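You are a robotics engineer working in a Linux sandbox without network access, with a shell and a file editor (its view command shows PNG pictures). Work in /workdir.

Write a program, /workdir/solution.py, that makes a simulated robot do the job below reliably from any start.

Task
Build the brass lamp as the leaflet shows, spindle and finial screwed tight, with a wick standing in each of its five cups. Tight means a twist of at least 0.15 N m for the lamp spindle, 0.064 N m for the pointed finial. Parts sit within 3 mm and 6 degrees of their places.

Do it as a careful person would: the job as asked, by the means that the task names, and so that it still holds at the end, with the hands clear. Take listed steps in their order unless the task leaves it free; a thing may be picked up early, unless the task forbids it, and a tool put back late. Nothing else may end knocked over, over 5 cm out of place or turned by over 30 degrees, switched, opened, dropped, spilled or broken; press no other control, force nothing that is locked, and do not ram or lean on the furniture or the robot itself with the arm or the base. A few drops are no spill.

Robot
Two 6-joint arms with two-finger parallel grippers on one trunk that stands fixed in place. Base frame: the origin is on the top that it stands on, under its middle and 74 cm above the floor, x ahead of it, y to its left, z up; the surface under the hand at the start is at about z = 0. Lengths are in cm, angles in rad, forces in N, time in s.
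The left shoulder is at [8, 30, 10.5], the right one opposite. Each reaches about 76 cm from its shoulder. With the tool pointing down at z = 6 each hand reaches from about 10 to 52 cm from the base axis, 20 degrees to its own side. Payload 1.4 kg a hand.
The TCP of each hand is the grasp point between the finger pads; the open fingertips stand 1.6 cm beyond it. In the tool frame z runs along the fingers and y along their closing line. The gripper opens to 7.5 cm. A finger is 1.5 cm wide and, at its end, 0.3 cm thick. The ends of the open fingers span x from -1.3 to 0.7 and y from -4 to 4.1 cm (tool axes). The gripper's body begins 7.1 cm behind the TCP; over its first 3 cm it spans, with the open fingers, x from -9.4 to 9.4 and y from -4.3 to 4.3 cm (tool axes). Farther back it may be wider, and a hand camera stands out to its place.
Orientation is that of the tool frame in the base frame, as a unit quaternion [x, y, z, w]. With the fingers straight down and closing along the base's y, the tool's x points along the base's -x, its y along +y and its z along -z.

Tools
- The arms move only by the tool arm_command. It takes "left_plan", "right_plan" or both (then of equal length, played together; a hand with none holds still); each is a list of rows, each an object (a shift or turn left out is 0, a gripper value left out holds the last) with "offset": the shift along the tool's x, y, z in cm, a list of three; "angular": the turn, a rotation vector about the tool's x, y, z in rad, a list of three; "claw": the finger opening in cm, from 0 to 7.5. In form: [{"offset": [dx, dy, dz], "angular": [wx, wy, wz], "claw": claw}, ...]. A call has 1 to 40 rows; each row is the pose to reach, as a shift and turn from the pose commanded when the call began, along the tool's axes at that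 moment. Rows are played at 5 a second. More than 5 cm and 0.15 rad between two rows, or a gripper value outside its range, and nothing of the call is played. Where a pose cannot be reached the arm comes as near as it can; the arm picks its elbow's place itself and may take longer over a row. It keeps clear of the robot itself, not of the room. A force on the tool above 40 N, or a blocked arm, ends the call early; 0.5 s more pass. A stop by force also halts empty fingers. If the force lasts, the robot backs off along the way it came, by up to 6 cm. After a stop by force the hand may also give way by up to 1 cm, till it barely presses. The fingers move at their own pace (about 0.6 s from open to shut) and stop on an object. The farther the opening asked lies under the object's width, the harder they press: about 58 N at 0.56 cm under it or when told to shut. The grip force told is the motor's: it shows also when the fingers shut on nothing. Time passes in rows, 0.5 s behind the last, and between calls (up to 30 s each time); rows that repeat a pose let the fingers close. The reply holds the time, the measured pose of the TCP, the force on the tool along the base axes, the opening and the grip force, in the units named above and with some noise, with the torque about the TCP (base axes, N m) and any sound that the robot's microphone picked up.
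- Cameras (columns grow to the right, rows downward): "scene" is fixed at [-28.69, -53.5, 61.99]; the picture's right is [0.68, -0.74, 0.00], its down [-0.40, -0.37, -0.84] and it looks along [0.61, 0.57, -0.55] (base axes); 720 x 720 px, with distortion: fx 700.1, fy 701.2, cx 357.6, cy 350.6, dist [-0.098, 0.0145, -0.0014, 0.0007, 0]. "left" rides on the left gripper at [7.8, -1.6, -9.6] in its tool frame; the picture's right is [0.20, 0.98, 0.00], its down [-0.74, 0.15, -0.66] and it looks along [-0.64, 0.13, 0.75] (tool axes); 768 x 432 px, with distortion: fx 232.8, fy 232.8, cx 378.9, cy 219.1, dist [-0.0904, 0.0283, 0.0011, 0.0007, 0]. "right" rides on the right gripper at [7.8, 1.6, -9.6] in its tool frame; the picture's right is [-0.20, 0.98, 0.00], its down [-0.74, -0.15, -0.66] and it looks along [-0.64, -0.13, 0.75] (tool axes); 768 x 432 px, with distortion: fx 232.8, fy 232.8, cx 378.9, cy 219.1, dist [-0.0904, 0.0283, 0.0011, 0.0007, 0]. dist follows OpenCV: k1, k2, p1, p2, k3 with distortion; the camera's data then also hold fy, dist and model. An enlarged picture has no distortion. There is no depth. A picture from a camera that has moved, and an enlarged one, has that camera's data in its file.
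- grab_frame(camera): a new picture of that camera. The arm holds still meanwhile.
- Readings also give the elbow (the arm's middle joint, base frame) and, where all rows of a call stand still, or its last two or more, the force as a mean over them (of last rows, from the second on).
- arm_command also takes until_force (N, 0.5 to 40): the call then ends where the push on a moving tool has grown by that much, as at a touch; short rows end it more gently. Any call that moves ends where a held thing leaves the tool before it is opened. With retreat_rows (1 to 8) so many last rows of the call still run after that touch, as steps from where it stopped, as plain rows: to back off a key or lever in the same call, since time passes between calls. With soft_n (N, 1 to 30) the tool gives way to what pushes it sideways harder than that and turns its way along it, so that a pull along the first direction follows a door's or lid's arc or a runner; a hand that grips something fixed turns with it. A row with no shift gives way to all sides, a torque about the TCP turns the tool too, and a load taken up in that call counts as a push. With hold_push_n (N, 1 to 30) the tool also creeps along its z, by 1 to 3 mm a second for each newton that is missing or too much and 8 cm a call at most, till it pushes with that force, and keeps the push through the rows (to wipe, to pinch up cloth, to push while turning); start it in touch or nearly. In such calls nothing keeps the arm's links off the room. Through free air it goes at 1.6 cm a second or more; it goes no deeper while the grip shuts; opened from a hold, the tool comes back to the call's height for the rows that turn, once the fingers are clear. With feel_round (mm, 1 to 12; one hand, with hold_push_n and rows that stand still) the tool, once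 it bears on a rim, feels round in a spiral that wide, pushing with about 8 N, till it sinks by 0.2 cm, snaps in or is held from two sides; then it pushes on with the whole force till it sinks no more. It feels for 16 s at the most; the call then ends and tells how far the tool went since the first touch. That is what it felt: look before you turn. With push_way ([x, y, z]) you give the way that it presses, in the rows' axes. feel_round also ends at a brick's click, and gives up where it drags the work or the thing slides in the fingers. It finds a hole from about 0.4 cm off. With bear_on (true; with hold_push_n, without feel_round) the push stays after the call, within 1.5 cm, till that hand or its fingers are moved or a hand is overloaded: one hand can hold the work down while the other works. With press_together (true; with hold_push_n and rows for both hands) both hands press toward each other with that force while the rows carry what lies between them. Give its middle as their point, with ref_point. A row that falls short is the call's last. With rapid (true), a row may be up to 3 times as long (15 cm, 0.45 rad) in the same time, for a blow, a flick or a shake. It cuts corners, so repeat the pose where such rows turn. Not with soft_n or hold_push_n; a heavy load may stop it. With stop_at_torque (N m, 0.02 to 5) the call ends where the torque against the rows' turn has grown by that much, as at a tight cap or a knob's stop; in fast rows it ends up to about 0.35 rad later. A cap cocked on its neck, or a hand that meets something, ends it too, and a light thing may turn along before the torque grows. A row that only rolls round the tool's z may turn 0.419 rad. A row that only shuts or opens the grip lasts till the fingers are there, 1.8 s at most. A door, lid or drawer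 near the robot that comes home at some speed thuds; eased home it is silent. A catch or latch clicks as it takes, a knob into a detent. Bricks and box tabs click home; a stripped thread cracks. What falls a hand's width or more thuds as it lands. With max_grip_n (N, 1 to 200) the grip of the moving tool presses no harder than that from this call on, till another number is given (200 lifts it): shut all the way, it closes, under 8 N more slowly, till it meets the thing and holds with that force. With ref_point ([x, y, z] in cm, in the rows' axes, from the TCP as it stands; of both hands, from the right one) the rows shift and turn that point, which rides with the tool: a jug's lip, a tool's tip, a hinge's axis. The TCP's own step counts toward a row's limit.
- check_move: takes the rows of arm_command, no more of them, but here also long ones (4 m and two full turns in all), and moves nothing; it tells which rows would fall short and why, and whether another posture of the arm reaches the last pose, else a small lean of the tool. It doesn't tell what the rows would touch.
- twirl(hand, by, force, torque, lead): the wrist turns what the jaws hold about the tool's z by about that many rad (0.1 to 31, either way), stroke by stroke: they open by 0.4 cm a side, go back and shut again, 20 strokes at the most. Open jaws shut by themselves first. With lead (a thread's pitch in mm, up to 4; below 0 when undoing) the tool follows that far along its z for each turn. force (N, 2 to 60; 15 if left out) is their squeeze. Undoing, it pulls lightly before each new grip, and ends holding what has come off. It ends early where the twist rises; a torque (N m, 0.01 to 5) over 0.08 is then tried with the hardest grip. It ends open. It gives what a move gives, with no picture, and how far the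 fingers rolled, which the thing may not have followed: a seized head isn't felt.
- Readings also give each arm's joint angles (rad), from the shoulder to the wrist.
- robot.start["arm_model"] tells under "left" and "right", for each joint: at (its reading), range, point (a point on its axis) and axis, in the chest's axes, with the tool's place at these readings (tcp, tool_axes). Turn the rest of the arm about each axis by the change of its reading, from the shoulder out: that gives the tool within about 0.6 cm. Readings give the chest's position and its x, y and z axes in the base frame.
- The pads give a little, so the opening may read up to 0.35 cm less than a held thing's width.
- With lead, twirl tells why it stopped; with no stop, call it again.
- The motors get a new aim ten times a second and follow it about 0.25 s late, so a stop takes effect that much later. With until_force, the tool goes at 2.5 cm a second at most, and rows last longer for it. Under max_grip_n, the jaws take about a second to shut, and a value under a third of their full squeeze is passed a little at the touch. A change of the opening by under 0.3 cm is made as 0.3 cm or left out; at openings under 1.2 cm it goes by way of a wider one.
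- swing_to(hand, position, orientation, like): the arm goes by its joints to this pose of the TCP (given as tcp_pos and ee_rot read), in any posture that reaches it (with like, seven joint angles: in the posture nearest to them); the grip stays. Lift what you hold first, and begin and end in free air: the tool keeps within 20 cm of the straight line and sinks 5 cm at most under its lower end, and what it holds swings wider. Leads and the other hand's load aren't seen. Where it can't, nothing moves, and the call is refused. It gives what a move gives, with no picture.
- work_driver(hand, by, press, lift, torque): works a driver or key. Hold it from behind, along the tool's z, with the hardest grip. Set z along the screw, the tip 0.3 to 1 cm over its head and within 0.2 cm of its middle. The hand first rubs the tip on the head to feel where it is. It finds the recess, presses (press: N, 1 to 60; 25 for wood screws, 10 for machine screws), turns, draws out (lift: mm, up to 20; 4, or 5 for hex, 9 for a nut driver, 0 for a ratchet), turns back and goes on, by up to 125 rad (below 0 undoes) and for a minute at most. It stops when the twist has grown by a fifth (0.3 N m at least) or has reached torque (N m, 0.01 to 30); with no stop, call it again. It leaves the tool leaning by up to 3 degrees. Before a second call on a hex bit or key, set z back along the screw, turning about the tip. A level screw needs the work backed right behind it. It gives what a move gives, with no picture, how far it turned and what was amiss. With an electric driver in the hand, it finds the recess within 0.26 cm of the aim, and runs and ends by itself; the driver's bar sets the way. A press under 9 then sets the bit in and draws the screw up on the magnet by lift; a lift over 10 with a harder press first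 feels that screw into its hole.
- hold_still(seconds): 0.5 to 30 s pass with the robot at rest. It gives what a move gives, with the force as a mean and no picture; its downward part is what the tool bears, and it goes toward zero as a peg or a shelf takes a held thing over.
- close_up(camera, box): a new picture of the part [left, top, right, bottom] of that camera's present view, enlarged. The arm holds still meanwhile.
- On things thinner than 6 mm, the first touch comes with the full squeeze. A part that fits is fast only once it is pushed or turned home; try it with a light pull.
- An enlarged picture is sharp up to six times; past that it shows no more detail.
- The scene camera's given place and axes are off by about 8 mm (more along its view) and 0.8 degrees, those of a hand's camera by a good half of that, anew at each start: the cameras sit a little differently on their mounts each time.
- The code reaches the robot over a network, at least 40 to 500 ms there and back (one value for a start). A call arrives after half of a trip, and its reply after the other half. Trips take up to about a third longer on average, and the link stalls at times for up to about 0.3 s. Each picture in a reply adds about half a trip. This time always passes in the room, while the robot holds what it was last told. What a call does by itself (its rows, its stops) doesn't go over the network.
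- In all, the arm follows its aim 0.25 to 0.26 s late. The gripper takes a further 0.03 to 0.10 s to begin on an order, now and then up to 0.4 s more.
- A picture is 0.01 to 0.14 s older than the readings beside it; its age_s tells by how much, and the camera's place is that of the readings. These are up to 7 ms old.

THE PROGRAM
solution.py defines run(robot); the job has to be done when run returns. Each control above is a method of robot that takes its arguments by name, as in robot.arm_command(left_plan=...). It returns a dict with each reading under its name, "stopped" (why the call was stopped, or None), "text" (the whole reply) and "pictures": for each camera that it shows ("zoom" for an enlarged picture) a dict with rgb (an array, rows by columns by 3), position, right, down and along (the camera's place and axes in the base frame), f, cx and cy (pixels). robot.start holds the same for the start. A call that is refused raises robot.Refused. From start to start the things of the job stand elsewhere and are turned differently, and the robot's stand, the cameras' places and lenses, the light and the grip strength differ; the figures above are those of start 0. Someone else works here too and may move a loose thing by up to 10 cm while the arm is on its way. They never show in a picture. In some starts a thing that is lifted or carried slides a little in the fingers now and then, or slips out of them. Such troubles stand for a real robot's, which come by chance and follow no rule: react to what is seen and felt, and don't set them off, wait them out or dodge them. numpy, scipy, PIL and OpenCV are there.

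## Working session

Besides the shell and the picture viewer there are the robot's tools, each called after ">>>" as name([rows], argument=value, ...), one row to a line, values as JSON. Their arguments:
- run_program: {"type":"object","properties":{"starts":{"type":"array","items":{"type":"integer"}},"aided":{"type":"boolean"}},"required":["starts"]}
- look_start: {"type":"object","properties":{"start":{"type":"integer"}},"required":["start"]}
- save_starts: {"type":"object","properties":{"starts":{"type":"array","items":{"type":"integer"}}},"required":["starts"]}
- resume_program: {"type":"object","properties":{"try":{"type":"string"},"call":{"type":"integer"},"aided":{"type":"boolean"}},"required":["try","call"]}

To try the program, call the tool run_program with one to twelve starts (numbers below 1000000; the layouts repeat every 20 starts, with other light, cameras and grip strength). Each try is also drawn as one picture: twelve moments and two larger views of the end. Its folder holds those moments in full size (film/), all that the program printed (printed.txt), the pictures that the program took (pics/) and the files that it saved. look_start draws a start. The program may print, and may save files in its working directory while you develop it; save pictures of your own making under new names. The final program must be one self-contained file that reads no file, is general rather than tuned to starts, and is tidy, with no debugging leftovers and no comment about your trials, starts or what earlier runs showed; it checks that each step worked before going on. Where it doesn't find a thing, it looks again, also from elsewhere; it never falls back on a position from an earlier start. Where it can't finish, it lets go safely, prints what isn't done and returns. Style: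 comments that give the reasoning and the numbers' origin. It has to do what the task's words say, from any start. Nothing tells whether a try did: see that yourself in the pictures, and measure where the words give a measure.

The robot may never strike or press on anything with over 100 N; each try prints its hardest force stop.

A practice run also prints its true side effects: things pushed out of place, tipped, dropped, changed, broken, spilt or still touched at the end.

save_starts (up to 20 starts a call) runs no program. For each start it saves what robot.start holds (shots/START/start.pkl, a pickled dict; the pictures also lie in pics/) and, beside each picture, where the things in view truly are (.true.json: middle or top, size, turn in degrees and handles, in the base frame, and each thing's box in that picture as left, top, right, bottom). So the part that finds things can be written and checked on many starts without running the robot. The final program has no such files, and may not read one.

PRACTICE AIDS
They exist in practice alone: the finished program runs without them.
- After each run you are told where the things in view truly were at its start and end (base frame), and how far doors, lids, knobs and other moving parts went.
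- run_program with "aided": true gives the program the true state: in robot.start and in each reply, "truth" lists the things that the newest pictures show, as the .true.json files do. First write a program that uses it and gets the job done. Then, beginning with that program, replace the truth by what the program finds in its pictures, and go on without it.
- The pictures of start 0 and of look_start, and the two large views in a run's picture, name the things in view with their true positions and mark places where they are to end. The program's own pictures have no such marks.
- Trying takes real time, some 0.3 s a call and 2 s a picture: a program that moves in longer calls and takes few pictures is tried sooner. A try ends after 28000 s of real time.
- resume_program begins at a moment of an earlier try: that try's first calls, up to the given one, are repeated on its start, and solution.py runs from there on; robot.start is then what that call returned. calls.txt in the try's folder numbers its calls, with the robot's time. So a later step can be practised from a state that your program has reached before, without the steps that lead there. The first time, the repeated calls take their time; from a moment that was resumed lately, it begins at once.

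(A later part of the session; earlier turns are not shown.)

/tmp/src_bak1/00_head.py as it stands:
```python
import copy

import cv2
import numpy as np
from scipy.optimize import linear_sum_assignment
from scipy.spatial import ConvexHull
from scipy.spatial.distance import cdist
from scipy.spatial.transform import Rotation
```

```bash
cd /workdir; wc -l src/*; ls runs; cat dev/mk.sh; cat src/00_head.py src/10_vision.py
```

```text
   11 src/00_head.py
  284 src/10_vision.py
   91 src/15_parts.py
  127 src/20_arm.py
  120 src/25_room.py
  158 src/30_motion.py
   83 src/40_bench.py
  307 src/50_survey.py
  236 src/60_work.py
  248 src/70_job.py
 1665 total
002_start1
003_start3
004_start3
005_start3
006_start3
007_start3
008_start3
009_start3
010_start3
011_start3
012_start3
013_start0
013_start10
013_start12
013_start14
013_start15
013_start16
013_start18
013_start19
013_start2
013_start5
013_start6
013_start8
014_start1
014_start13
014_start15
014_start18
014_start4
014_start6
015_start0
015_start10
015_start13
015_start3
#!/bin/bash
cd /workdir; cat src/*.py "$@" dev/logger.py > solution.py; python3 -c "import ast;ast.parse(open('solution.py').read())"
import copy
import functools
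import itertools

import cv2
import numpy as np
from scipy.optimize import linear_sum_assignment
from scipy.spatial import ConvexHull
from scipy.spatial.distance import cdist
from scipy.spatial.transform import Rotation

# --------------------------------------------------------------------------- small geometry
UP = np.array([0.0, 0.0, 1.0])


def rot(vector):
    return cv2.Rodrigues(np.asarray(vector, float))[0]


def rotvec(matrix):
    return Rotation.from_matrix(matrix).as_rotvec()


def norm(v):
    return float(np.linalg.norm(v))


def frame(p=(0, 0, 0), R=None):
    T = np.eye(4)
    T[:3, 3] = p
    if R is not None:
        T[:3, :3] = R
    return T


def inverse(T):
    return frame(-T[:3, :3].T @ T[:3, 3], T[:3, :3].T)


def apply(T, points):
    return np.asarray(points, float) @ T[:3, :3].T + T[:3, 3]


def nudge(x):
    """The frame of a small shift x[:3] and turn x[3:]."""
    return frame(x[:3], rot(x[3:6]))


def shifted(T, shift):
    return frame(T[:3, 3] + shift, T[:3, :3])


def turned(T, vector, about):
    """T turned by a rotation vector of the base frame about a point."""
    R = rot(vector)
    return frame(about + R @ (T[:3, 3] - about), R @ T[:3, :3])


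def lean(T):
    """Degrees between a frame's z and the vertical."""
    return float(np.degrees(np.arccos(np.clip(T[2, 2], -1, 1))))


# --------------------------------------------------------------------------- shapes and pictures
class Shape:
    """A union of convex solids, with the weights of log(R, G, B) that make it stand out from its
    surroundings (None for a mirror-like thing, whose edges may have either sign)."""

    def __init__(self, solids, tint):
        self.solids = [np.asarray(s, float) for s in solids]
        self.tint = None if tint is None else np.array(tint, np.float32)
        self.points = np.vstack(self.solids)
        self.radius = float(np.hypot(self.points[:, 0], self.points[:, 1]).max())
        self.height = float(self.points[:, 2].max())
        self.middle = (self.points.min(0) + self.points.max(0)) / 2
        self.bound = float(np.linalg.norm(self.points - self.middle, axis=1).max())
        self.faces = None

    def hides(self, eye, points, grow=0.07):
        """Which of the points (own frame) lie behind or in the shape, grown a little, as seen from eye."""
        ways = points - eye
        nearest = np.clip(ways @ (self.middle - eye) / (ways ** 2).sum(1), 0, 1)
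        near = np.linalg.norm(eye + nearest[:, None] * ways - self.middle, axis=1) < self.bound + grow
        hidden = np.zeros(len(points), bool)
        if near.any():
            if self.faces is None:
                self.faces = [np.unique(ConvexHull(s).equations.round(4), axis=0) for s in self.solids]
            for faces in self.faces:
                rate = ways[near] @ faces[:, :3].T + 1e-12
                crossing = (grow - faces[:, 3] - faces[:, :3] @ eye) / rate
                enters, leaves = np.where(rate < 0, crossing, 0).max(1), np.where(rate > 0, crossing, 1).min(1)
                hidden[near] |= np.maximum(enters, 0) < np.minimum(leaves, 1)
        return hidden


def lathe(profile, sides=48, at=(0.0, 0.0)):
    """The convex solids of a turned part from its (radius, height) profile, bottom to top."""
    a = np.arange(sides) * 2 * np.pi / sides
    rings = [np.c_[at[0] + r * np.cos(a), at[1] + r * np.sin(a), np.full(sides, z)] for r, z in profile]
    solids, first = [], 0
    for i in range(1, len(profile)):
        if i + 1 < len(profile):
            u, v = np.subtract(profile[i], profile[i - 1]), np.subtract(profile[i + 1], profile[i])
            if u[0] * v[1] - u[1] * v[0] >= 0:  # still convex here
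                continue
        if profile[i][1] > profile[first][1]:
            solids.append(np.vstack(rings[first:i + 1]))
        first = i
    return solids


class View:
    """A picture with its lens and the pose of its camera."""

    def __init__(self, picture, pose):
        self.rgb = np.ascontiguousarray(picture["rgb"][:, :, :3]).astype(np.float32)
        self.smooth = cv2.GaussianBlur(self.rgb, (0, 0), 0.7)
        self.size = np.array(self.rgb.shape[1::-1])
        self.f = np.array([picture["f"], picture.get("fy", picture["f"])], float)
        self.c = np.array([picture["cx"], picture["cy"]], float) - 0.5  # a pixel's middle lies at its index + 0.5
        self.dist = np.array(picture.get("dist", np.zeros(5)), float)
        self.pose = pose
        self.blinds = []  # (shape, its pose in the camera's frame) of what may hide other things

    def pixels(self, xy):
        k1, k2, p1, p2, k3 = self.dist
        x, y = xy[..., 0], xy[..., 1]
        r2 = x * x + y * y
        k = 1 + r2 * (k1 + r2 * (k2 + r2 * k3))
        return np.stack([x * k + 2 * p1 * x * y + p2 * (r2 + 2 * x * x),
                         y * k + p1 * (r2 + 2 * y * y) + 2 * p2 * x * y], -1) * self.f + self.c

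    def rays(self, uv):
        K = np.array([[self.f[0], 0, self.c[0]], [0, self.f[1], self.c[1]], [0, 0, 1]])
        xy = cv2.undistortPointsIter(np.asarray(uv, float).reshape(-1, 1, 2), K, self.dist, None, None, (3, 30, 1e-9))
        return np.c_[xy[:, 0], np.ones(len(xy))] @ self.pose[:3, :3].T

    def project(self, points):
        return self.pixels(flatten(apply(inverse(self.pose), points)))

    def holds(self, uv, margin=2):
        return ((uv > margin) & (uv < self.size - 1 - margin)).all(-1)

    def shows(self, seen, blinds, grow=0.07):
        """Which points, given in the camera's frame, are in the picture and not hidden."""
        xy = flatten(seen)
        keep = (seen[:, 2] > 1) & (np.abs(xy) < 2.2).all(1) & self.holds(self.pixels(xy), 3)
        for blind, pose in blinds:
            if keep.any():
                back = inverse(pose)
                keep[keep] = ~blind.hides(back[:3, 3], apply(back, seen[keep]), grow)
        return keep


def flatten(points):
    return points[..., :2] / np.maximum(points[..., 2:], 0.5)


def hull(xy):
    """Indices of a convex hull's corners, and its sides' outward normals and offsets."""
    index = cv2.convexHull((xy * 1000).astype(np.float32), returnPoints=False)[:, 0]
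    side = np.roll(xy[index], -1, 0) - xy[index]
    normal = np.c_[side[:, 1], -side[:, 0]] / np.maximum(np.linalg.norm(side, axis=1), 1e-12)[:, None]
    return index, normal, (normal * xy[index]).sum(1)


def outline(shape, in_camera, view, count=160, blinds=()):
    """Evenly spread points of a shape's outline (its own frame) that the view shows, with their
    outward normals in the picture."""
    flats = [flatten(apply(in_camera, s)) for s in shape.solids]
    hulls = [hull(xy) for xy in flats]
    whole = np.vstack(flats)
    step = max(np.ptp(np.clip(whole, -2, 2), axis=0).sum() * 2 / count, 1.5 / view.f[0])
    points, normals = [], []
    for i, (index, normal, _) in enumerate(hulls):
        ends = shape.solids[i][np.r_[index, index[0]]]
        depth = np.maximum(apply(in_camera, ends)[:, 2], 0.5)
        run = np.r_[0, np.cumsum(np.linalg.norm(np.diff(flats[i][np.r_[index, index[0]]], axis=0), axis=1))]
        s = np.arange(step / 2, run[-1], step)
        k = np.searchsorted(run, s) - 1
        w = (s - run[k]) / (run[k + 1] - run[k])
        w = w * depth[k] / (w * depth[k] + (1 - w) * depth[k + 1])
        p, n = ends[k] + w[:, None] * (ends[k + 1] - ends[k]), normal[k]
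        outside = flatten(apply(in_camera, p)) + n * 1.5 / view.f[0]
        keep = np.ones(len(p), bool)
        for j, (_, a, b) in enumerate(hulls):
            if j != i:
                keep &= (outside @ a.T - b).max(1) > 0
        points.append(p[keep])
        normals.append(n[keep])
    points, normals = np.vstack(points), np.vstack(normals)
    others = [(blind, pose) for blind, pose in view.blinds + list(blinds)
              if blind is not shape or norm(pose[:3, 3] - in_camera[:3, 3]) > 2.5]
    # No edge is to be found before a thing of the same colour either, so those rays are drawn out.
    alike = [(blind, pose) for blind, pose in others if shape.tint is not None and np.array_equal(blind.tint, shape.tint)]
    seen = apply(in_camera, points)
    keep = view.shows(seen, [pair for pair in others if not any(pair is same for same in alike)])
    keep[keep] = view.shows(3 * seen[keep], alike)
    return points[keep], normals[keep]


def edge_strength(view, tint, xy, normals, reach):
    """Across each outline point, one pixel apart out to reach: colours and strength of edge."""
    steps = np.arange(-reach - 3, reach + 4) / view.f[0]
    along = np.c_[-normals[:, 1], normals[:, 0]] / view.f[0]
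    colours = 0
    for side in (-1, 0, 1):
        uv = view.pixels((xy + side * along)[:, None] + normals[:, None] * steps[:, None]).astype(np.float32)
        colours = colours + cv2.remap(view.smooth, uv[..., 0], uv[..., 1], cv2.INTER_LINEAR, borderMode=cv2.BORDER_REPLICATE) / 3
    logs = np.log(colours + 12)  # the 12 keeps the grain of dark places down
    drop = (logs[:, 1:-5] + logs[:, 2:-4] - logs[:, 4:-2] - logs[:, 5:-1]) / 2
    return colours, np.linalg.norm(drop, axis=2) * 0.7 if tint is None else drop @ tint


def find_edges(view, tint, xy, normals, reach):
    """How far out along each normal (pixels) the edge lies, and how clear it is (0 to 1)."""
    colours, strength = edge_strength(view, tint, xy, normals, reach)
    offsets = np.arange(-reach, reach + 1)
    rows = np.arange(len(xy))[:, None]
    peak = np.argmax(np.sqrt(np.maximum(strength, 0)) * (1 - 0.5 * (offsets / reach) ** 2), 1)
    # The edge lies where the colour is half way from inside to outside; logs would bias it.
    near = colours[rows, peak[:, None] + np.arange(7)]
    change = near[:, 6] - near[:, 0]
    rise = np.maximum((np.diff(near, axis=1) * change[:, None]).sum(2), 0) ** 2 + 1e-9
    offset = offsets[peak] + (rise * (np.arange(6) - 2.5)).sum(1) / rise.sum(1)
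    return offset, np.clip((strength[rows[:, 0], peak] - 0.04) / 0.12, 0, 1)


def best_shift(view, shape, in_camera, reach, blinds=()):
    """The turn of the line of sight, up to reach (rad), that lays the outline best on the
    picture's edges. Gives the moved pose and the mean strength of those edges."""
    points, normals = outline(shape, in_camera, view, 120, blinds)
    if len(points) < 8:
        return in_camera, 0.0
    xy = flatten(apply(in_camera, points))
    step = max(reach / 16, 1 / view.f[0])
    grid = np.arange(-reach, reach + step / 2, step)
    shifts = np.stack(np.meshgrid(grid, grid), -1).reshape(-1, 2)
    logs = np.log(cv2.GaussianBlur(view.rgb, (0, 0), 0.6 * step * view.f[0]) + 12)
    moved = xy + shifts[:, None]
    inner, outer = (view.pixels(moved + side * step * normals).astype(np.float32) for side in (-1, 1))
    drop = (cv2.remap(logs, inner[..., 0], inner[..., 1], cv2.INTER_LINEAR, borderMode=cv2.BORDER_REPLICATE)
            - cv2.remap(logs, outer[..., 0], outer[..., 1], cv2.INTER_LINEAR, borderMode=cv2.BORDER_REPLICATE))
    strength = np.linalg.norm(drop, axis=2) * 0.7 if shape.tint is None else drop @ shape.tint
    score = np.tanh(strength / 0.25).mean(1)
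    best = int(np.argmax(score - 0.05 * (shifts ** 2).sum(1) / reach ** 2))
    middle = apply(in_camera, points).mean(0)
    return shifted(in_camera, np.r_[shifts[best], 0] * middle[2]), float(score[best])


class Fit:
    """Moves parameters x until the outlines of shapes lie on the edges in pictures.

    sights: (view, shape) pairs; poses(x): each shape's pose in its camera's frame; spread: how far
    each parameter is expected to lie from prior; reaches: the search width of each round, in pixels.
    Afterwards support tells for each sight which share of its outline has a clear edge close by."""

    def __init__(self, sights, poses, prior, spread, reaches=(12, 8, 5, 3, 3), x=None, blinds=None, count=160):
        prior, spread = np.array(prior, float), np.array(spread, float)
        x = prior.copy() if x is None else np.array(x, float)
        for reach in reaches:
            now = np.array(poses(x))
            moved = np.array([poses(x + step) for step in np.eye(len(x)) * 1e-5])
            rates = (moved - now)[:, :, :3] / 1e-5
            rows, misses, weights, owners = [], [], [], []
            for k, (view, shape) in enumerate(sights):
                points, normals = outline(shape, now[k], view, count, blinds(x, k) if blinds else ())
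                if not len(points):
                    continue
                seen = apply(now[k], points)
                xy = flatten(seen)
                miss, weight = find_edges(view, shape.tint, xy, normals, reach)
                slope = np.c_[normals, -(normals * xy).sum(1)] * view.f[0] / seen[:, 2:]
                rows.append(np.einsum("ni,pij,nj->np", slope, rates[:, k], np.c_[points, np.ones(len(points))], optimize=True))
                misses.append(miss)
                weights.append(weight)
                owners.append(np.full(len(miss), k))
            if not rows:
                rows, misses, weights, owners = [np.zeros((0, len(x)))], [np.zeros(0)], [np.zeros(0)], [np.zeros(0, int)]
            J, miss, weight, owner = np.vstack(rows), np.hstack(misses), np.hstack(weights), np.hstack(owners)
            step = np.zeros(len(x))
            for width in (1.0, 0.6, 0.4, 0.3):
                scale = max(width * reach, 1.0)
                # Neighbouring points err together, so each counts as if it were good to 2 pixels only.
                w = weight / (1 + ((miss - J @ step) / scale) ** 2) ** 2 / max(2.0, scale) ** 2
                H = (J.T * w) @ J + np.diag(spread ** -2.0)
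                step = np.linalg.solve(H, (J.T * w) @ miss + (prior - x) / spread ** 2)
            x = x + step
        left = miss - J @ step
        good = weight * (np.abs(left) < 2.0)
        self.x, self.covariance = x, np.linalg.inv(H)
        self.sigma = np.sqrt(np.diag(self.covariance))
        self.points = np.bincount(owner, minlength=len(sights))
        self.support = np.bincount(owner, good, len(sights)) / np.maximum(self.points, 1)
        self.miss = float(np.sqrt((good * left ** 2).sum() / max(good.sum(), 1e-9)))
```

```bash
cd /workdir; cat src/15_parts.py src/20_arm.py src/25_room.py
```

```text
# --------------------------------------------------------------------------- the parts
# Profiles are (radius, height) in cm, measured from enlarged pictures of the parts.
BRASS = (0, 1, -1)  # brass takes the blue out of whatever it mirrors, even of the red tray
COTTON = (0, 0, 1)
RED = (0.6, -1.2, 0.6)
DARK = (-0.5, -0.5, -0.5)


class Kind(Shape):
    """A part of the lamp. It is gripped where it is width across, with the fingertips tip over its
    underside and squeeze N; the next part comes to rest rise over its underside."""

    def __init__(self, name, solids, width, tip, rise=None, squeeze=30.0, tint=BRASS):
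        super().__init__(solids, tint)
        self.name, self.width, self.tip, self.squeeze = name, width, tip, squeeze
        self.rise = self.height if rise is None else rise


CUPS = 5.24 * np.c_[np.cos(np.arange(5) * 0.4 * np.pi), np.sin(np.arange(5) * 0.4 * np.pi)]
CUP_FLOOR, CUP_RIM = 0.65, 1.4
DRIP_DISH = Kind("drip dish", lathe([(1.05, 0), (3.5, 0.3), (4.97, 0.6), (4.98, 0.85)]) + lathe([(1.05, 0), (1.05, 1.6)]), 2.1, 0.7)
BELL = Kind("bell piece", lathe([(2.2, 0), (2.2, 0.4), (1.81, 1.26), (1.05, 1.87), (1.1, 1.87), (1.1, 2.2)]), 2.2, 1.68)
VASE = Kind("vase piece", lathe([(1.05, 0), (1.6, 0.62), (1.63, 1.36), (0.72, 2.71), (1.09, 2.88), (1.09, 3.2)]), 3.25, 0.45)
BALL = Kind("fluted ball", lathe([(0.9, 0), (1.42, 0.4), (1.57, 0.8), (1.57, 1.2), (1.42, 1.6), (0.9, 2.0)]), 3.15, 0.35)
RING = Kind("wide ring", lathe([(1.0, 0), (2.49, 0.23), (2.49, 0.97), (1.0, 1.2)]), 5.0, 0.25)
LOTUS = Kind("lotus piece", lathe([(1.2, 0), (1.2, 0.3), (0.9, 0.58), (1.9, 1.48), (2.05, 2.2)]), 4.1, 1.25)
OIL_DISH = Kind("five-cup oil dish", lathe([(2.3, 0), (4.22, 0.79), (4.23, 1.0)]) + lathe([(1.05, 0), (1.05, 1.4)])
                + [s for cup in CUPS for s in lathe([(0.9, 0.4), (1.2, 0.82), (1.31, CUP_RIM)], 24, cup)], 2.1, 0.62)
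SPINDLE = Kind("lamp spindle", lathe([(1.09, 0), (1.24, 0.29), (1.24, 1.74), (0.89, 3.4)]) + lathe([(0.27, 3.0), (0.27, 4.2), (0.2, 4.3)]), 2.5, 0.35, 3.4)
FINIAL = Kind("pointed finial", lathe([(0.9, 0), (1.24, 0.6), (1.24, 1.6), (0.1, 4.0)]), 2.5, 0.4)
# A wick is soft, and soft things dent from 7 N on.
WICK = Kind("ghee wick", lathe([(0.8, 0), (0.8, 1.15), (0.73, 1.3), (0.26, 1.76), (0.11, 3.0)], 24), 1.6, 0.6, squeeze=4.0, tint=COTTON)
STACK = [DRIP_DISH, BELL, VASE, BALL, RING, LOTUS, OIL_DISH]  # the leaflet's steps 2 to 8
ALL_PARTS = STACK + [SPINDLE, FINIAL] + [WICK] * 5

FOOT = Shape(lathe([(5.6, 0), (5.6, 0.42), (5.1, 0.55), (5.0, 0.93), (3.86, 1.9), (1.9, 2.75), (1.1, 3.2)]), BRASS)
ROD_TOP = 18.4


@functools.cache
def rod(low):
    """The part of the rod that is bare. It mirrors the room, so it has no colour of its own."""
    return Shape(lathe([(0.4, min(low, ROD_TOP - 0.2)), (0.4, ROD_TOP - 0.1), (0.3, ROD_TOP)], 24), None)


TRAY_HALF, TRAY_FLOOR, TRAY_RIM = np.array([11.0, 13.5]), 0.4, 1.2


def tray_shape(corner=1.6):
    a = (np.arange(4)[:, None] + np.linspace(0, 1, 7)).ravel() * np.pi / 2
    middles = np.repeat([(1, 1), (-1, 1), (-1, -1), (1, -1)], 7, 0) * (TRAY_HALF - corner)
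    return Shape([np.vstack([np.c_[middles + (corner - inset) * np.c_[np.cos(a), np.sin(a)], np.full(len(a), z)]
                             for inset, z in ((0.35, 0), (0, 0.9), (0.08, 1.1), (0.25, TRAY_RIM))])], RED)


TRAY = tray_shape()

# A finger's sections in tool axes: z, x of its two edges, y of its two faces beyond half the opening.
FINGER = np.array([(1.6, -0.35, 0.2, 0.03, 0.19), (1.49, -0.41, 0.7, 0.0, 0.28), (-1.18, -2.85, 0.7, 0.07, 0.77),
                   (-3.0, -4.6, 0.7, 0.21, 1.52), (-5.0, -7.65, 0.7, 0.29, 2.38), (-7.1, -9.4, 0.7, 0.3, 3.4)])
FINGERTIP = np.array([0.7, 0.0, 1.5])  # the corner that is lowest when the tool leans


def fingers(gap, grow=0.0):
    """The convex solids of both fingers."""
    sections = [np.array([[x0, inner, z], [x1, inner, z], [x1, outer, z], [x0, min(outer, inner + 0.5), z]])
                for z, x0, x1, inner, outer in FINGER]
    solids = [np.vstack(pair) + [0, gap / 2, 0] for pair in zip(sections, sections[1:])]
    solids = [s + grow * np.sign(s - s.mean(0)) for s in solids]
    return solids + [s * [1, -1, 1] for s in solids]


def gripper(gap, grow=0.0):
    """The fingers, and a box round the body behind them."""
    body = [[x, y, z] for x in (-9.4, 0.7) for y in (-gap / 2 - 3.6, gap / 2 + 3.6) for z in (-6.4, -10.0)]
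    return Shape(fingers(gap, grow) + [body], DARK)


class Thing:
    """Something in the room; pose is that of the middle of its underside."""

    def __init__(self, shape, pose):
        self.shape, self.pose = shape, pose

    @property
    def place(self):
        return self.pose[:3, 3]

    @property
    def points(self):
        return apply(self.pose, self.shape.points)
# --------------------------------------------------------------------------- the arms
JOINTS = [0, 1, 3, 4, 5, 6]  # the third of the seven listed joints has no range
DOWN = np.diag([-1.0, 1.0, -1.0])  # the tool pointing down, fingers closing along the base's y


def tool_axes(heading, tilt):
    """The tool leaning out of the vertical by tilt toward heading, its closing line level."""
    return rot([0, 0, heading]) @ rot([0, -tilt, 0]) @ DOWN


def heading_of(T):
    return float(np.arctan2(-T[0, 1], T[1, 1]))


def tilt_of(T):
    return float(np.arctan2(-T[2, 0], -T[2, 2]))


def wrap(angle):
    return (angle + np.pi) % (2 * np.pi) - np.pi


def nearest_rotation(matrix):
    u, _, vt = np.linalg.svd(np.asarray(matrix, float))
    return u @ vt


def camera_frame(picture):
    return frame(picture["position"], nearest_rotation(np.c_[picture["right"], picture["down"], picture["along"]]))


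class Arm:
    """One arm's kinematics. 'Told' poses are those of the readings and commands. The true pose
    differs by fixed errors of the joints, of the base and of the camera's mount (self.errors, found
    from pictures at the start), and by a little sag of each joint under the arm's weight."""

    # Expected size of the errors: joint offsets (the waist's is part of the base's), the camera's
    # shift and turn on its mount, the base's shift and turn, and the share by which the sag differs.
    SPREAD = np.r_[1e-4, [0.04] * 5, [0.35] * 3, [0.007] * 3, [1.0] * 3, [0.02] * 3, 0.5]
    WEIGHTS = np.array([1.4, 1.0, 0.45, 0.4, 0.6]) * 0.098  # links, in N m per cm of lever
    SAG = np.radians([0.0, 0.045, 0.1, 0.3, 1.2, 0.3])  # per N m; fitted to camera poses

    def __init__(self, side, start):
        model = start["arm_model"][side]
        chest = np.array(start["chest position"], float)
        self.side = side
        self.sign = 1.0 if side == "left" else -1.0
        self.at = np.array(model["at"])[JOINTS]
        self.range = np.array(model["range"])[JOINTS]
        self.range[4] += (0.15, -0.15)  # at the ends of this joint's range the wrist is singular
        self.points = np.array(model["point"])[JOINTS] + chest
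        axes = np.array(model["axis"])[JOINTS]
        self.axes = axes / np.linalg.norm(axes, axis=1)[:, None]
        self.home = frame(np.array(model["tcp"]) + chest, nearest_rotation(np.array(model["tool_axes"]).T))
        self.told_mount = inverse(self.home) @ camera_frame(start["pictures"][side])
        self.errors = np.zeros(len(self.SPREAD))
        self.base = np.r_[self.points[0, :2], 0.0]
        self.aim = self.home.copy()  # the told pose last commanded
        self.goal = self.home.copy()  # the true pose that was meant by it
        self.take(start)

    def take(self, reply):
        side = self.side
        self.told = frame(reply[side + "_tcp_pos"], Rotation.from_quat(reply[side + "_ee_rot"]).as_matrix())
        self.q = np.array(reply[side + "_joint angles"])[JOINTS]
        self.gap = reply[side + "_finger_gap"]
        self.force = np.array(reply.get(side + "_mean force", reply[side + "_force"]))
        self.torque = np.array(reply[side + "_wrist_torque"])

    def chain(self, q):
        """The tool's pose, and each joint's axis and a point on it."""
        R, t, axes, points = np.eye(3), np.zeros(3), [], []
        for axis, point, angle in zip(self.axes, self.points, q - self.at):
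            axes.append(R @ axis)
            points.append(R @ point + t)
            step = rot(axis * angle)
            t, R = t + R @ (point - step @ point), R @ step
        return frame(t, R) @ self.home, np.array(axes), np.array(points)

    def solve(self, T, q=None):
        """Joint angles of a told pose, with no regard to their ranges; None if out of reach."""
        if q is None:
            out = T[:3, 3] - 15 * T[:3, 2] - self.base
            q = np.array([np.arctan2(out[1], max(out[0], 3.0)) * self.axes[0, 2], 0.0, 1.7, 0.9, np.pi / 2, 0.0])
        for _ in range(40):
            now, axes, points = self.chain(q)
            error = np.r_[T[:3, 3] - now[:3, 3], 20 * cv2.Rodrigues(T[:3, :3] @ now[:3, :3].T)[0].ravel()]
            if norm(error) < 2e-3:
                return q
            J = np.c_[np.cross(axes, now[:3, 3] - points), 20 * axes].T
            step = np.linalg.solve(J.T @ J + 0.05 * np.eye(6), J.T @ error)
            q = q + step * min(1.0, 0.5 / np.abs(step).max())
        return None

    def sag(self, q):
        T, axes, p = self.chain(q)
        middles = np.array([(p[1] + p[2]) / 2, (p[2] + p[3]) / 2, p[4], p[5], apply(T, [-4, 0, -10])])
        moments = [self.WEIGHTS[j - 1:] @ (middles[j - 1:] - p[j]) for j in range(1, 6)]
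        return self.SAG * np.r_[0, np.sum(axes[1:] * np.cross(moments, -UP), 1)]

    def footing(self, errors):
        return shifted(turned(np.eye(4), errors[15:18], self.base), errors[12:15])

    def true_pose(self, q, errors=None, sag=None):
        errors = self.errors if errors is None else errors
        sag = self.sag(q) if sag is None else sag
        return self.footing(errors) @ self.chain(q + errors[:6] + sag * (1 + errors[18]))[0]

    def joints_for(self, T, near=None):
        """The told joint angles that put the tool truly at T; None if out of reach."""
        q = self.solve(inverse(self.footing(self.errors)) @ T, near)
        return None if q is None else q - self.errors[:6] - self.sag(q) * (1 + self.errors[18])

    def spare(self, q):
        """The least distance of joint angles to the ends of their ranges. The elbow is straight at 0.3,
        and near there its turning hardly moves the hand, so that distance counts for little."""
        return -1.0 if q is None else min((q - self.range[:, 0]).min(), (self.range[:, 1] - q).min(), (q[2] - 0.3) / 8)

    def mount(self, errors=None):
        return self.told_mount @ nudge((self.errors if errors is None else errors)[6:12])

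    @property
    def pose(self):
        return self.true_pose(self.solve(self.told, self.q))

    def bearing(self, point):
        return float(np.arctan2(point[1] - self.base[1], point[0] - self.base[0]))
# --------------------------------------------------------------------------- keeping clear
SPARE = 0.05  # rad that a joint keeps from its end, so that corrections have room
LEVERS = np.array([45.0, 45.0, 40.0, 28.0, 20.0, 12.0])  # cm that the hand moves for a rad of each joint


def hand_balls(arm, gap):
    """Balls (x, y, z, radius) in tool axes that cover the fingers, the body and the camera."""
    balls = []
    for z in (1.55, 0.9, 0.2, -0.5, -1.2, -2.0, -3.0, -4.0, -5.0, -6.0, -7.0):
        x0, x1, inner, outer = (np.interp(-z, -FINGER[:, 0], FINGER[:, k]) for k in range(1, 5))
        for w in np.linspace(0, 1, int((x1 - x0) / 1.1) + 2):
            for y in (inner, outer * w + min(outer, inner + 0.8) * (1 - w)):
                balls += [(x0 + w * (x1 - x0), side * (gap / 2 + y), z, 0.0) for side in (-1, 1)]
    half = max(4.3, gap / 2 + 3.5)
    balls += [(x, y, -7.4, 1.0) for x in np.linspace(-8.4, -0.3, 8) for y in np.linspace(1 - half, half - 1, 9)]
    balls += [(-4.4, 0, -11.5, 4.2), (-4.4, 0, -15.0, 3.6)]
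    lens = arm.told_mount[:3, 3] - 1.2 * arm.told_mount[:3, 2]
    balls += [(*lens, 2.1)] + [(x, lens[1], -11.0, 1.2) for x in (1.0, 3.0, 5.0)]
    return np.array(balls)


def link_balls(arm, q):
    """Balls along the upper arm (the first five), the forearm and the wrist."""
    p = arm.chain(q + arm.errors[:6])[2] + arm.errors[12:15]
    w = np.linspace(0, 1, 5)[:, None]
    return np.c_[np.vstack([p[1] + w * (p[2] - p[1]), p[2] + w * (p[3] - p[2]), p[4]]), np.full(11, 4.0)]


def moved_balls(T, balls):
    return np.c_[apply(T, balls[:, :3]), balls[:, 3]]


def ball_gap(a, b):
    return float((cdist(a[:, :3], b[:, :3]) - a[:, 3:] - b[:, 3]).min())


class Space:
    """The room as one arm has to reckon with it: upright cylinders round the solids of things, the
    trays, the table, the leaflet (posed at the middle of its lower edge, 42 cm wide and leaning back
    by 20 degrees) and the other arm."""

    def __init__(self, arm, other, things, trays, leaflet, gap, load=None):
        self.arm, self.trays, self.leaflet = arm, trays, leaflet
        self.hand = hand_balls(arm, gap)
        if load is not None:
            self.hand = np.vstack([self.hand, np.c_[load[::3], np.zeros(len(load[::3]))]])
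        self.other = np.vstack([link_balls(other, other.q), moved_balls(other.pose, hand_balls(other, other.gap)[::2])])
        # The arms' bases, and the trunk's post between them.
        columns = [(*a.base[:2], 4.5, 0.0, 13.0) for a in (arm, other)] + [(0.0, 0.0, 6.0, 0.0, 20.0)]
        for thing in things:
            for solid in thing.shape.solids:
                p = apply(thing.pose, solid)
                middle = (p.min(0) + p.max(0))[:2] / 2
                columns.append((*middle, np.linalg.norm(p[:, :2] - middle, axis=1).max(), p[:, 2].min(), p[:, 2].max()))
        self.columns = np.array(columns)

    def clearance(self, T, q):
        """The least distance from the arm, with its tool at T, to anything."""
        hand, links = moved_balls(T, self.hand), link_balls(self.arm, q)
        balls = np.vstack([hand, links[5:]])
        z, c = balls[:, 2], self.columns
        beside = cdist(balls[:, :2], c[:, :2]) - c[:, 2]
        over = np.maximum(c[:, 3] - z[:, None], z[:, None] - c[:, 4])
        away = np.where((beside > 0) & (over > 0), np.hypot(beside, over), np.maximum(beside, over)).min(1)
        local = apply(inverse(self.leaflet), balls[:, :3])
        away = np.minimum(np.minimum(away, z), np.maximum(0.34 * z - 0.94 * local[:, 0], np.abs(local[:, 1]) - 21.0) - 0.5)
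        for tray in self.trays:
            local = apply(inverse(tray.pose), balls[:, :3])
            outside = (np.abs(local[:, :2]) - TRAY_HALF).max(1)
            away = np.minimum(away, np.hypot(np.maximum(outside, 0), z - TRAY_FLOOR))
            away = np.minimum(away, np.hypot(np.maximum(np.abs(outside + 0.4) - 0.4, 0), np.maximum(z - TRAY_RIM, 0)))
        return min(float((away - balls[:, 3]).min()), ball_gap(balls, self.other) - 0.5, ball_gap(hand, links[:5]))

    def least(self, poses, near=None):
        """The least clearance over tool poses; -1 if the arm cannot take one of them."""
        least = np.inf
        for T in poses:
            near = self.arm.joints_for(T, near)
            if self.arm.spare(near) < SPARE:
                return -1.0
            least = min(least, self.clearance(T, near))
        return least

    def routes(self, start, goal, margin=2.0):
        """Free ways between two sets of joint angles, the shortest first. Going by the joints keeps
        them within their ranges, which a straight line of the tool does not."""
        arm = self.arm
        ends = [arm.true_pose(q) for q in (start, goal)]
        tight = [min(0.8 * self.clearance(T, q), self.clearance(T, q) - 0.1) for T, q in zip(ends, (start, goal))]

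        def free(way):
            for a, b in zip(way, way[1:]):
                count = int(np.abs((b - a) * LEVERS).sum() / 1.5) + 2
                for w in sorted(np.arange(1, count + 1) / count, key=lambda w: (w * 7) % 1):
                    q = a + w * (b - a)
                    T = arm.true_pose(q, sag=0.0)
                    need = min([margin] + [t + 0.2 * norm(T[:3, 3] - E[:3, 3]) - 0.3 for t, E in zip(tight, ends)])
                    if self.clearance(T, q) < need:
                        return False
            return True

        def over(E, spread):
            """A posture somewhere above a pose, turned toward the arm's own direction."""
            p = E[:3, 3] + spread * np.r_[chance.normal(0, 5, 2), chance.uniform(2, 22)]
            heading = heading_of(E) + chance.uniform(0, 1) * spread * wrap(arm.bearing(p) - heading_of(E))
            q = arm.joints_for(frame(np.minimum(p, [99, 99, 34]), tool_axes(heading, tilt_of(E) + chance.normal(0, 0.15 * spread))))
            return None if q is None else np.clip(q, arm.range[:, 0] + 2 * SPARE, arm.range[:, 1] - 2 * SPARE)

        if free([start, goal]):
            yield [start, goal]
        chance = np.random.default_rng(0)
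        for count in (12, 40):
            firsts, lasts = ([q for q in (over(E, chance.uniform(0.3, 1)) for _ in range(count)) if q is not None] for E in ends)
            firsts, lasts = [q for q in firsts if free([start, q])], [q for q in lasts if free([q, goal])]
            ways = [([start, a, goal], [a, goal]) for a in firsts] + [([start, b, goal], [start, b]) for b in lasts]
            ways += [([start, a, b, goal], [a, b]) for a in firsts for b in lasts]
            ways.sort(key=lambda way: np.linalg.norm(np.diff(way[0], axis=0) * LEVERS, axis=1).sum())
            for way, untested in ways[:4 * count]:
                if free(untested):
                    yield way
```

```bash
cd /workdir; cat src/30_motion.py src/40_bench.py
```

```text
# --------------------------------------------------------------------------- moving and looking
class Trouble(Exception):
    """A step did not work."""


class Stopped(Trouble):
    """A move ended before its goal."""


def between(A, B, w):
    """The pose a share w of the way from A to B: a straight line, turning evenly about the vertical."""
    turn = wrap(heading_of(B) - heading_of(A))
    rest = rotvec(rot([0, 0, -turn]) @ B[:3, :3] @ A[:3, :3].T)
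    return frame(A[:3, 3] + w * (B[:3, 3] - A[:3, 3]), rot([0, 0, w * turn]) @ rot(w * rest) @ A[:3, :3])


def paced(poses, speed, turn_speed):
    """For each row (5 a second) along the given poses, easing in and out: its leg and its share of that."""
    legs = [max(norm(B[:3, 3] - A[:3, 3]) / speed, norm(rotvec(B[:3, :3] @ A[:3, :3].T)) / turn_speed, 1e-6)
            for A, B in zip(poses, poses[1:])]
    ends = np.r_[0, np.cumsum(legs)]
    count = int(np.ceil(ends[-1] * 5)) + (2 if ends[-1] > 0.4 else 0)
    pace = np.minimum(np.minimum(np.arange(1, count + 1), np.arange(count, 0, -1)) / 3, 1)
    for t in np.cumsum(pace) / pace.sum() * ends[-1]:
        k = min(np.searchsorted(ends, t) - 1, len(legs) - 1)
        yield k, (t - ends[k]) / legs[k]


def spaced(poses, speed, turn_speed=0.6):
    return [between(poses[k], poses[k + 1], w) for k, w in paced(poses, speed, turn_speed)]


class Body:
    """The robot's calls, in true poses."""

    def __init__(self, robot):
        self.robot = robot
        self.left, self.right = Arm("left", robot.start), Arm("right", robot.start)

    def call(self, name, **arguments):
        reply = getattr(self.robot, name)(**arguments)
        if "left_tcp_pos" in reply:
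            self.left.take(reply)
            self.right.take(reply)
        return reply

    def other(self, arm):
        return self.right if arm is self.left else self.left

    @staticmethod
    def rows(start, told):
        rows, last = [], np.zeros(3)
        for T in told:
            step = inverse(start) @ T
            turn = rotvec(step[:3, :3])
            if norm(turn - last) > 4.0:  # past half a turn the vector has jumped to the other way round
                turn *= 1 - 2 * np.pi / max(norm(turn), 1e-9)
            rows.append({"offset": step[:3, 3].tolist(), "angular": turn.tolist()})
            last = turn
        return rows

    def in_reach(self, arm, postures):
        """Asks the robot whether it can go through these joint angles; it knows its own bulk best."""
        picks = np.unique(np.linspace(0, len(postures) - 1, 40).round().astype(int))
        rows = self.rows(arm.aim, [arm.chain(postures[k])[0] for k in picks])
        return "fall short" not in self.call("check_move", **{arm.side + "_plan": rows})["text"]

    def postures(self, arm, poses, q=None):
        found, q = [], arm.q if q is None else q
        for T in poses:
            q = arm.joints_for(T, q)
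            if arm.spare(q) < 0:
                raise Trouble("the %s arm cannot reach %s" % (arm.side, T[:3, 3].round(1)))
            found.append(q)
        return found

    def play(self, arm, postures, keep_bias=False, **options):
        """Runs through told joint angles, a row each. With keep_bias the command keeps the lead over
        its goal that earlier corrections gave it."""
        start = arm.chain(arm.joints_for(arm.goal, arm.q))[0]
        bias, twist = arm.aim[:3, 3] - start[:3, 3], rotvec(arm.aim[:3, :3] @ start[:3, :3].T)
        shares = np.ones(len(postures)) if keep_bias else np.linspace(1, 0, len(postures) + 1)[1:]
        told = [arm.chain(q)[0] for q in postures]
        told = [frame(T[:3, 3] + w * bias, rot(w * twist) @ T[:3, :3]) for T, w in zip(told, shares)]
        done = 0
        while done < len(told):
            rows = self.rows(arm.aim, told[done:done + 40])
            rows = list(itertools.takewhile(lambda row: norm(row["angular"]) < 2.8, rows))
            reply = self.call("arm_command", **{arm.side + "_plan": rows}, **options)
            if reply["stopped"] or "out of reach" in reply["text"]:
                arm.aim, arm.goal = arm.told.copy(), arm.pose
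                raise Stopped(reply["stopped"] or "the %s arm fell short" % arm.side)
            done += len(rows)
            arm.aim, arm.goal = told[done - 1], arm.true_pose(postures[done - 1])

    def move(self, arm, *poses, speed=10.0, **options):
        """Straight lines of the tool."""
        self.play(arm, self.postures(arm, spaced([arm.goal] + list(poses), speed)), **options)

    def withdraw(self, arm, *shifts, speed=6.0, **options):
        """Shifts the hand along a line of points, as far as its joints go."""
        postures, q = [], arm.q
        for T in spaced([arm.goal] + [shifted(arm.goal, shift) for shift in shifts], speed):
            q = arm.joints_for(T, q)
            if arm.spare(q) < 0.01:
                break
            postures.append(q)
        if postures:
            self.play(arm, postures, **options)

    def follow(self, arm, way, speed=20.0, **options):
        """Straight lines of the joints. False, with nothing moved, if the robot is in its own way."""
        fine = np.vstack([np.linspace(a, b, 12, endpoint=False) for a, b in zip(way, way[1:])] + [way[-1]])
        postures = [fine[k] + w * (fine[k + 1] - fine[k]) for k, w in paced([arm.chain(q)[0] for q in fine], speed, 0.6)]
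        if not self.in_reach(arm, postures):
            return False
        self.play(arm, postures, **options)
        return True

    def correct(self, arm, target, speed=4.0, **options):
        """Moves by what the readings say is missing, which takes out sag and friction."""
        arm.goal = arm.pose
        self.move(arm, target, speed=speed, keep_bias=True, **options)

    def settle(self, arm, target, within=0.08, tries=3):
        for _ in range(tries):
            if norm(arm.pose[:3, 3] - target[:3, 3]) < within:
                break
            self.correct(arm, target)
        arm.goal = target

    def jaws(self, arm, opening, force=None):
        options = {} if force is None else {"max_grip_n": force}
        return self.call("arm_command", **{arm.side + "_plan": [{"claw": float(opening)}] * 2}, **options)

    def look(self, arm, points=None, margin=0.5):
        """A picture of a hand's camera: the whole, or enlarged round points with a margin in cm."""
        if points is None:
            picture = self.call("grab_frame", camera=arm.side)["pictures"][arm.side]
        else:
            wide = View(self.robot.start["pictures"][arm.side], arm.pose @ arm.mount())
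            uv = np.clip(wide.project(points), 0, wide.size)
            pad = margin * wide.f[0] / norm(np.mean(points, 0) - wide.pose[:3, 3])
            # A sixth of the picture is the smallest box that still gains detail.
            half = wide.size / 2 * np.clip(((np.ptp(uv, axis=0) + 2 * pad) / wide.size).max(), 1 / 6, 0.95)
            middle = np.clip((uv.min(0) + uv.max(0)) / 2, half, wide.size - half)
            box = [int(v) for v in np.r_[middle - half, middle + half]]
            picture = self.call("close_up", camera=arm.side, box=box)["pictures"]["zoom"]
        return self.view(arm, picture)

    def view(self, arm, picture):
        q = arm.solve(camera_frame(picture) @ inverse(arm.told_mount), arm.q)
        arm.q, arm.told = q, arm.chain(q)[0]
        view = View(picture, arm.true_pose(q) @ arm.mount())
        other = self.other(arm)
        view.arm, view.q, view.gap, view.tool = arm, q, arm.gap, arm.true_pose(q)
        view.blinds = [(gripper(arm.gap), inverse(arm.mount())), (gripper(other.gap, 0.12), inverse(view.pose) @ other.pose)]
        return view
# --------------------------------------------------------------------------- what stands where, and ways round it
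def box_points(place, radius, low, high):
    return np.array([[x, y, z] for x in (-radius, radius) for y in (-radius, radius) for z in (low, high)]) + place


def flat(heading):
    return np.array([np.cos(heading), np.sin(heading), 0.0])


class Bench(Body):
    """Keeps what is known of the room, and takes the arms through it."""

    def __init__(self, robot):
        super().__init__(robot)
        self.trays, self.loose, self.built = [], [], []  # built: what is on the lamp, posed in the foot's frame
        self.foot, self.leaflet = None, None
        for arm in (self.left, self.right):
            arm.held = None  # a Thing posed in the tool's frame
            arm.watching = False
            arm.rest = frame(arm.base + 19 * flat(0.5 * arm.sign) + 21 * UP, tool_axes(0.4 * arm.sign, 0.55))

    def lamp(self):
        return [Thing(FOOT, self.foot), Thing(rod(self.seat()), self.foot)] + [Thing(t.shape, self.foot @ t.pose) for t in self.built]

    def seat(self):
        """The height at which the next part comes to rest on the lamp."""
        return FOOT.height + sum(t.shape.rise for t in self.built if t.shape is not WICK)

    def space(self, arm, gap=None, without=None, loaded=True):
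        things = [t for t in self.loose + self.lamp() if t is not without]
        load = arm.held.points if loaded and arm.held else None
        return Space(arm, self.other(arm), things, self.trays, self.leaflet, arm.gap if gap is None else gap, load)

    def travel(self, arm, goal, first_call=True):
        """Takes a hand to a pose by a free way. If there is none, an idle other arm makes room."""
        end, other = self.postures(arm, [goal], arm.joints_for(goal))[0], self.other(arm)
        arm.watching = False
        for way in itertools.islice(self.space(arm).routes(arm.joints_for(arm.goal, arm.q), end), 10):
            if self.follow(arm, way):
                return
        if first_call and not other.held and norm(other.goal[:3, 3] - other.rest[:3, 3]) > 0.5:
            self.travel(other, other.rest, False)
            return self.travel(arm, goal, False)
        raise Trouble("the %s arm finds no way to %s" % (arm.side, goal[:3, 3].round(1)))

    def park(self, arm):
        if norm(arm.goal[:3, 3] - arm.rest[:3, 3]) > 0.5:
            self.travel(arm, arm.rest)

    def viewpoints(self, arm, points, distances, heights, wish, keep_from=None, tilts=(0.35, 1.2)):
        """Free poses, best first by wish(pose), from which the camera sees the points past
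        its own fingers. keep_from: balls that the arm is to leave room for."""
        chance = np.random.default_rng(1)
        middle, mount, space = points.mean(0), arm.mount(), self.space(arm)
        lens = View(self.robot.start["pictures"][arm.side], None)
        blinds = [hull(flatten(apply(inverse(mount), solid)))[1:] for solid in gripper(arm.gap, 0.3).solids]
        found = []
        for _ in range(1500):
            way = arm.bearing(middle) + chance.uniform(-1.4, 1.4)
            eye = middle * [1, 1, 0] - chance.uniform(*distances) * flat(way) + chance.uniform(*heights) * UP
            axes = tool_axes(way + chance.uniform(-0.9, 0.9), chance.uniform(*tilts))
            T = frame(eye - axes @ mount[:3, 3], axes)
            seen = apply(inverse(T @ mount), points)
            xy = flatten(seen)
            if seen[:, 2].min() > 5 and np.abs(xy).max() < 1.4 and lens.holds(lens.pixels(xy), 12).all() \
                    and all((xy @ a.T - b).max(1).min() > 0 for a, b in blinds):
                found.append((wish(T), T))
        for _, T in sorted(found, key=lambda pair: -pair[0]):
            q = arm.joints_for(T)
            if arm.spare(q) < 2 * SPARE or space.clearance(T, q) < 2.5:
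                continue
            if keep_from is None or ball_gap(np.vstack([moved_balls(T, space.hand), link_balls(arm, q)]), keep_from) > 4.0:
                yield T

    def go_to_first(self, arm, poses):
        for T, _ in zip(poses, range(8)):
            try:
                return self.travel(arm, T)
            except Stopped:
                raise
            except Trouble:
                continue
        raise Trouble("the %s arm finds no place to look from" % arm.side)
```

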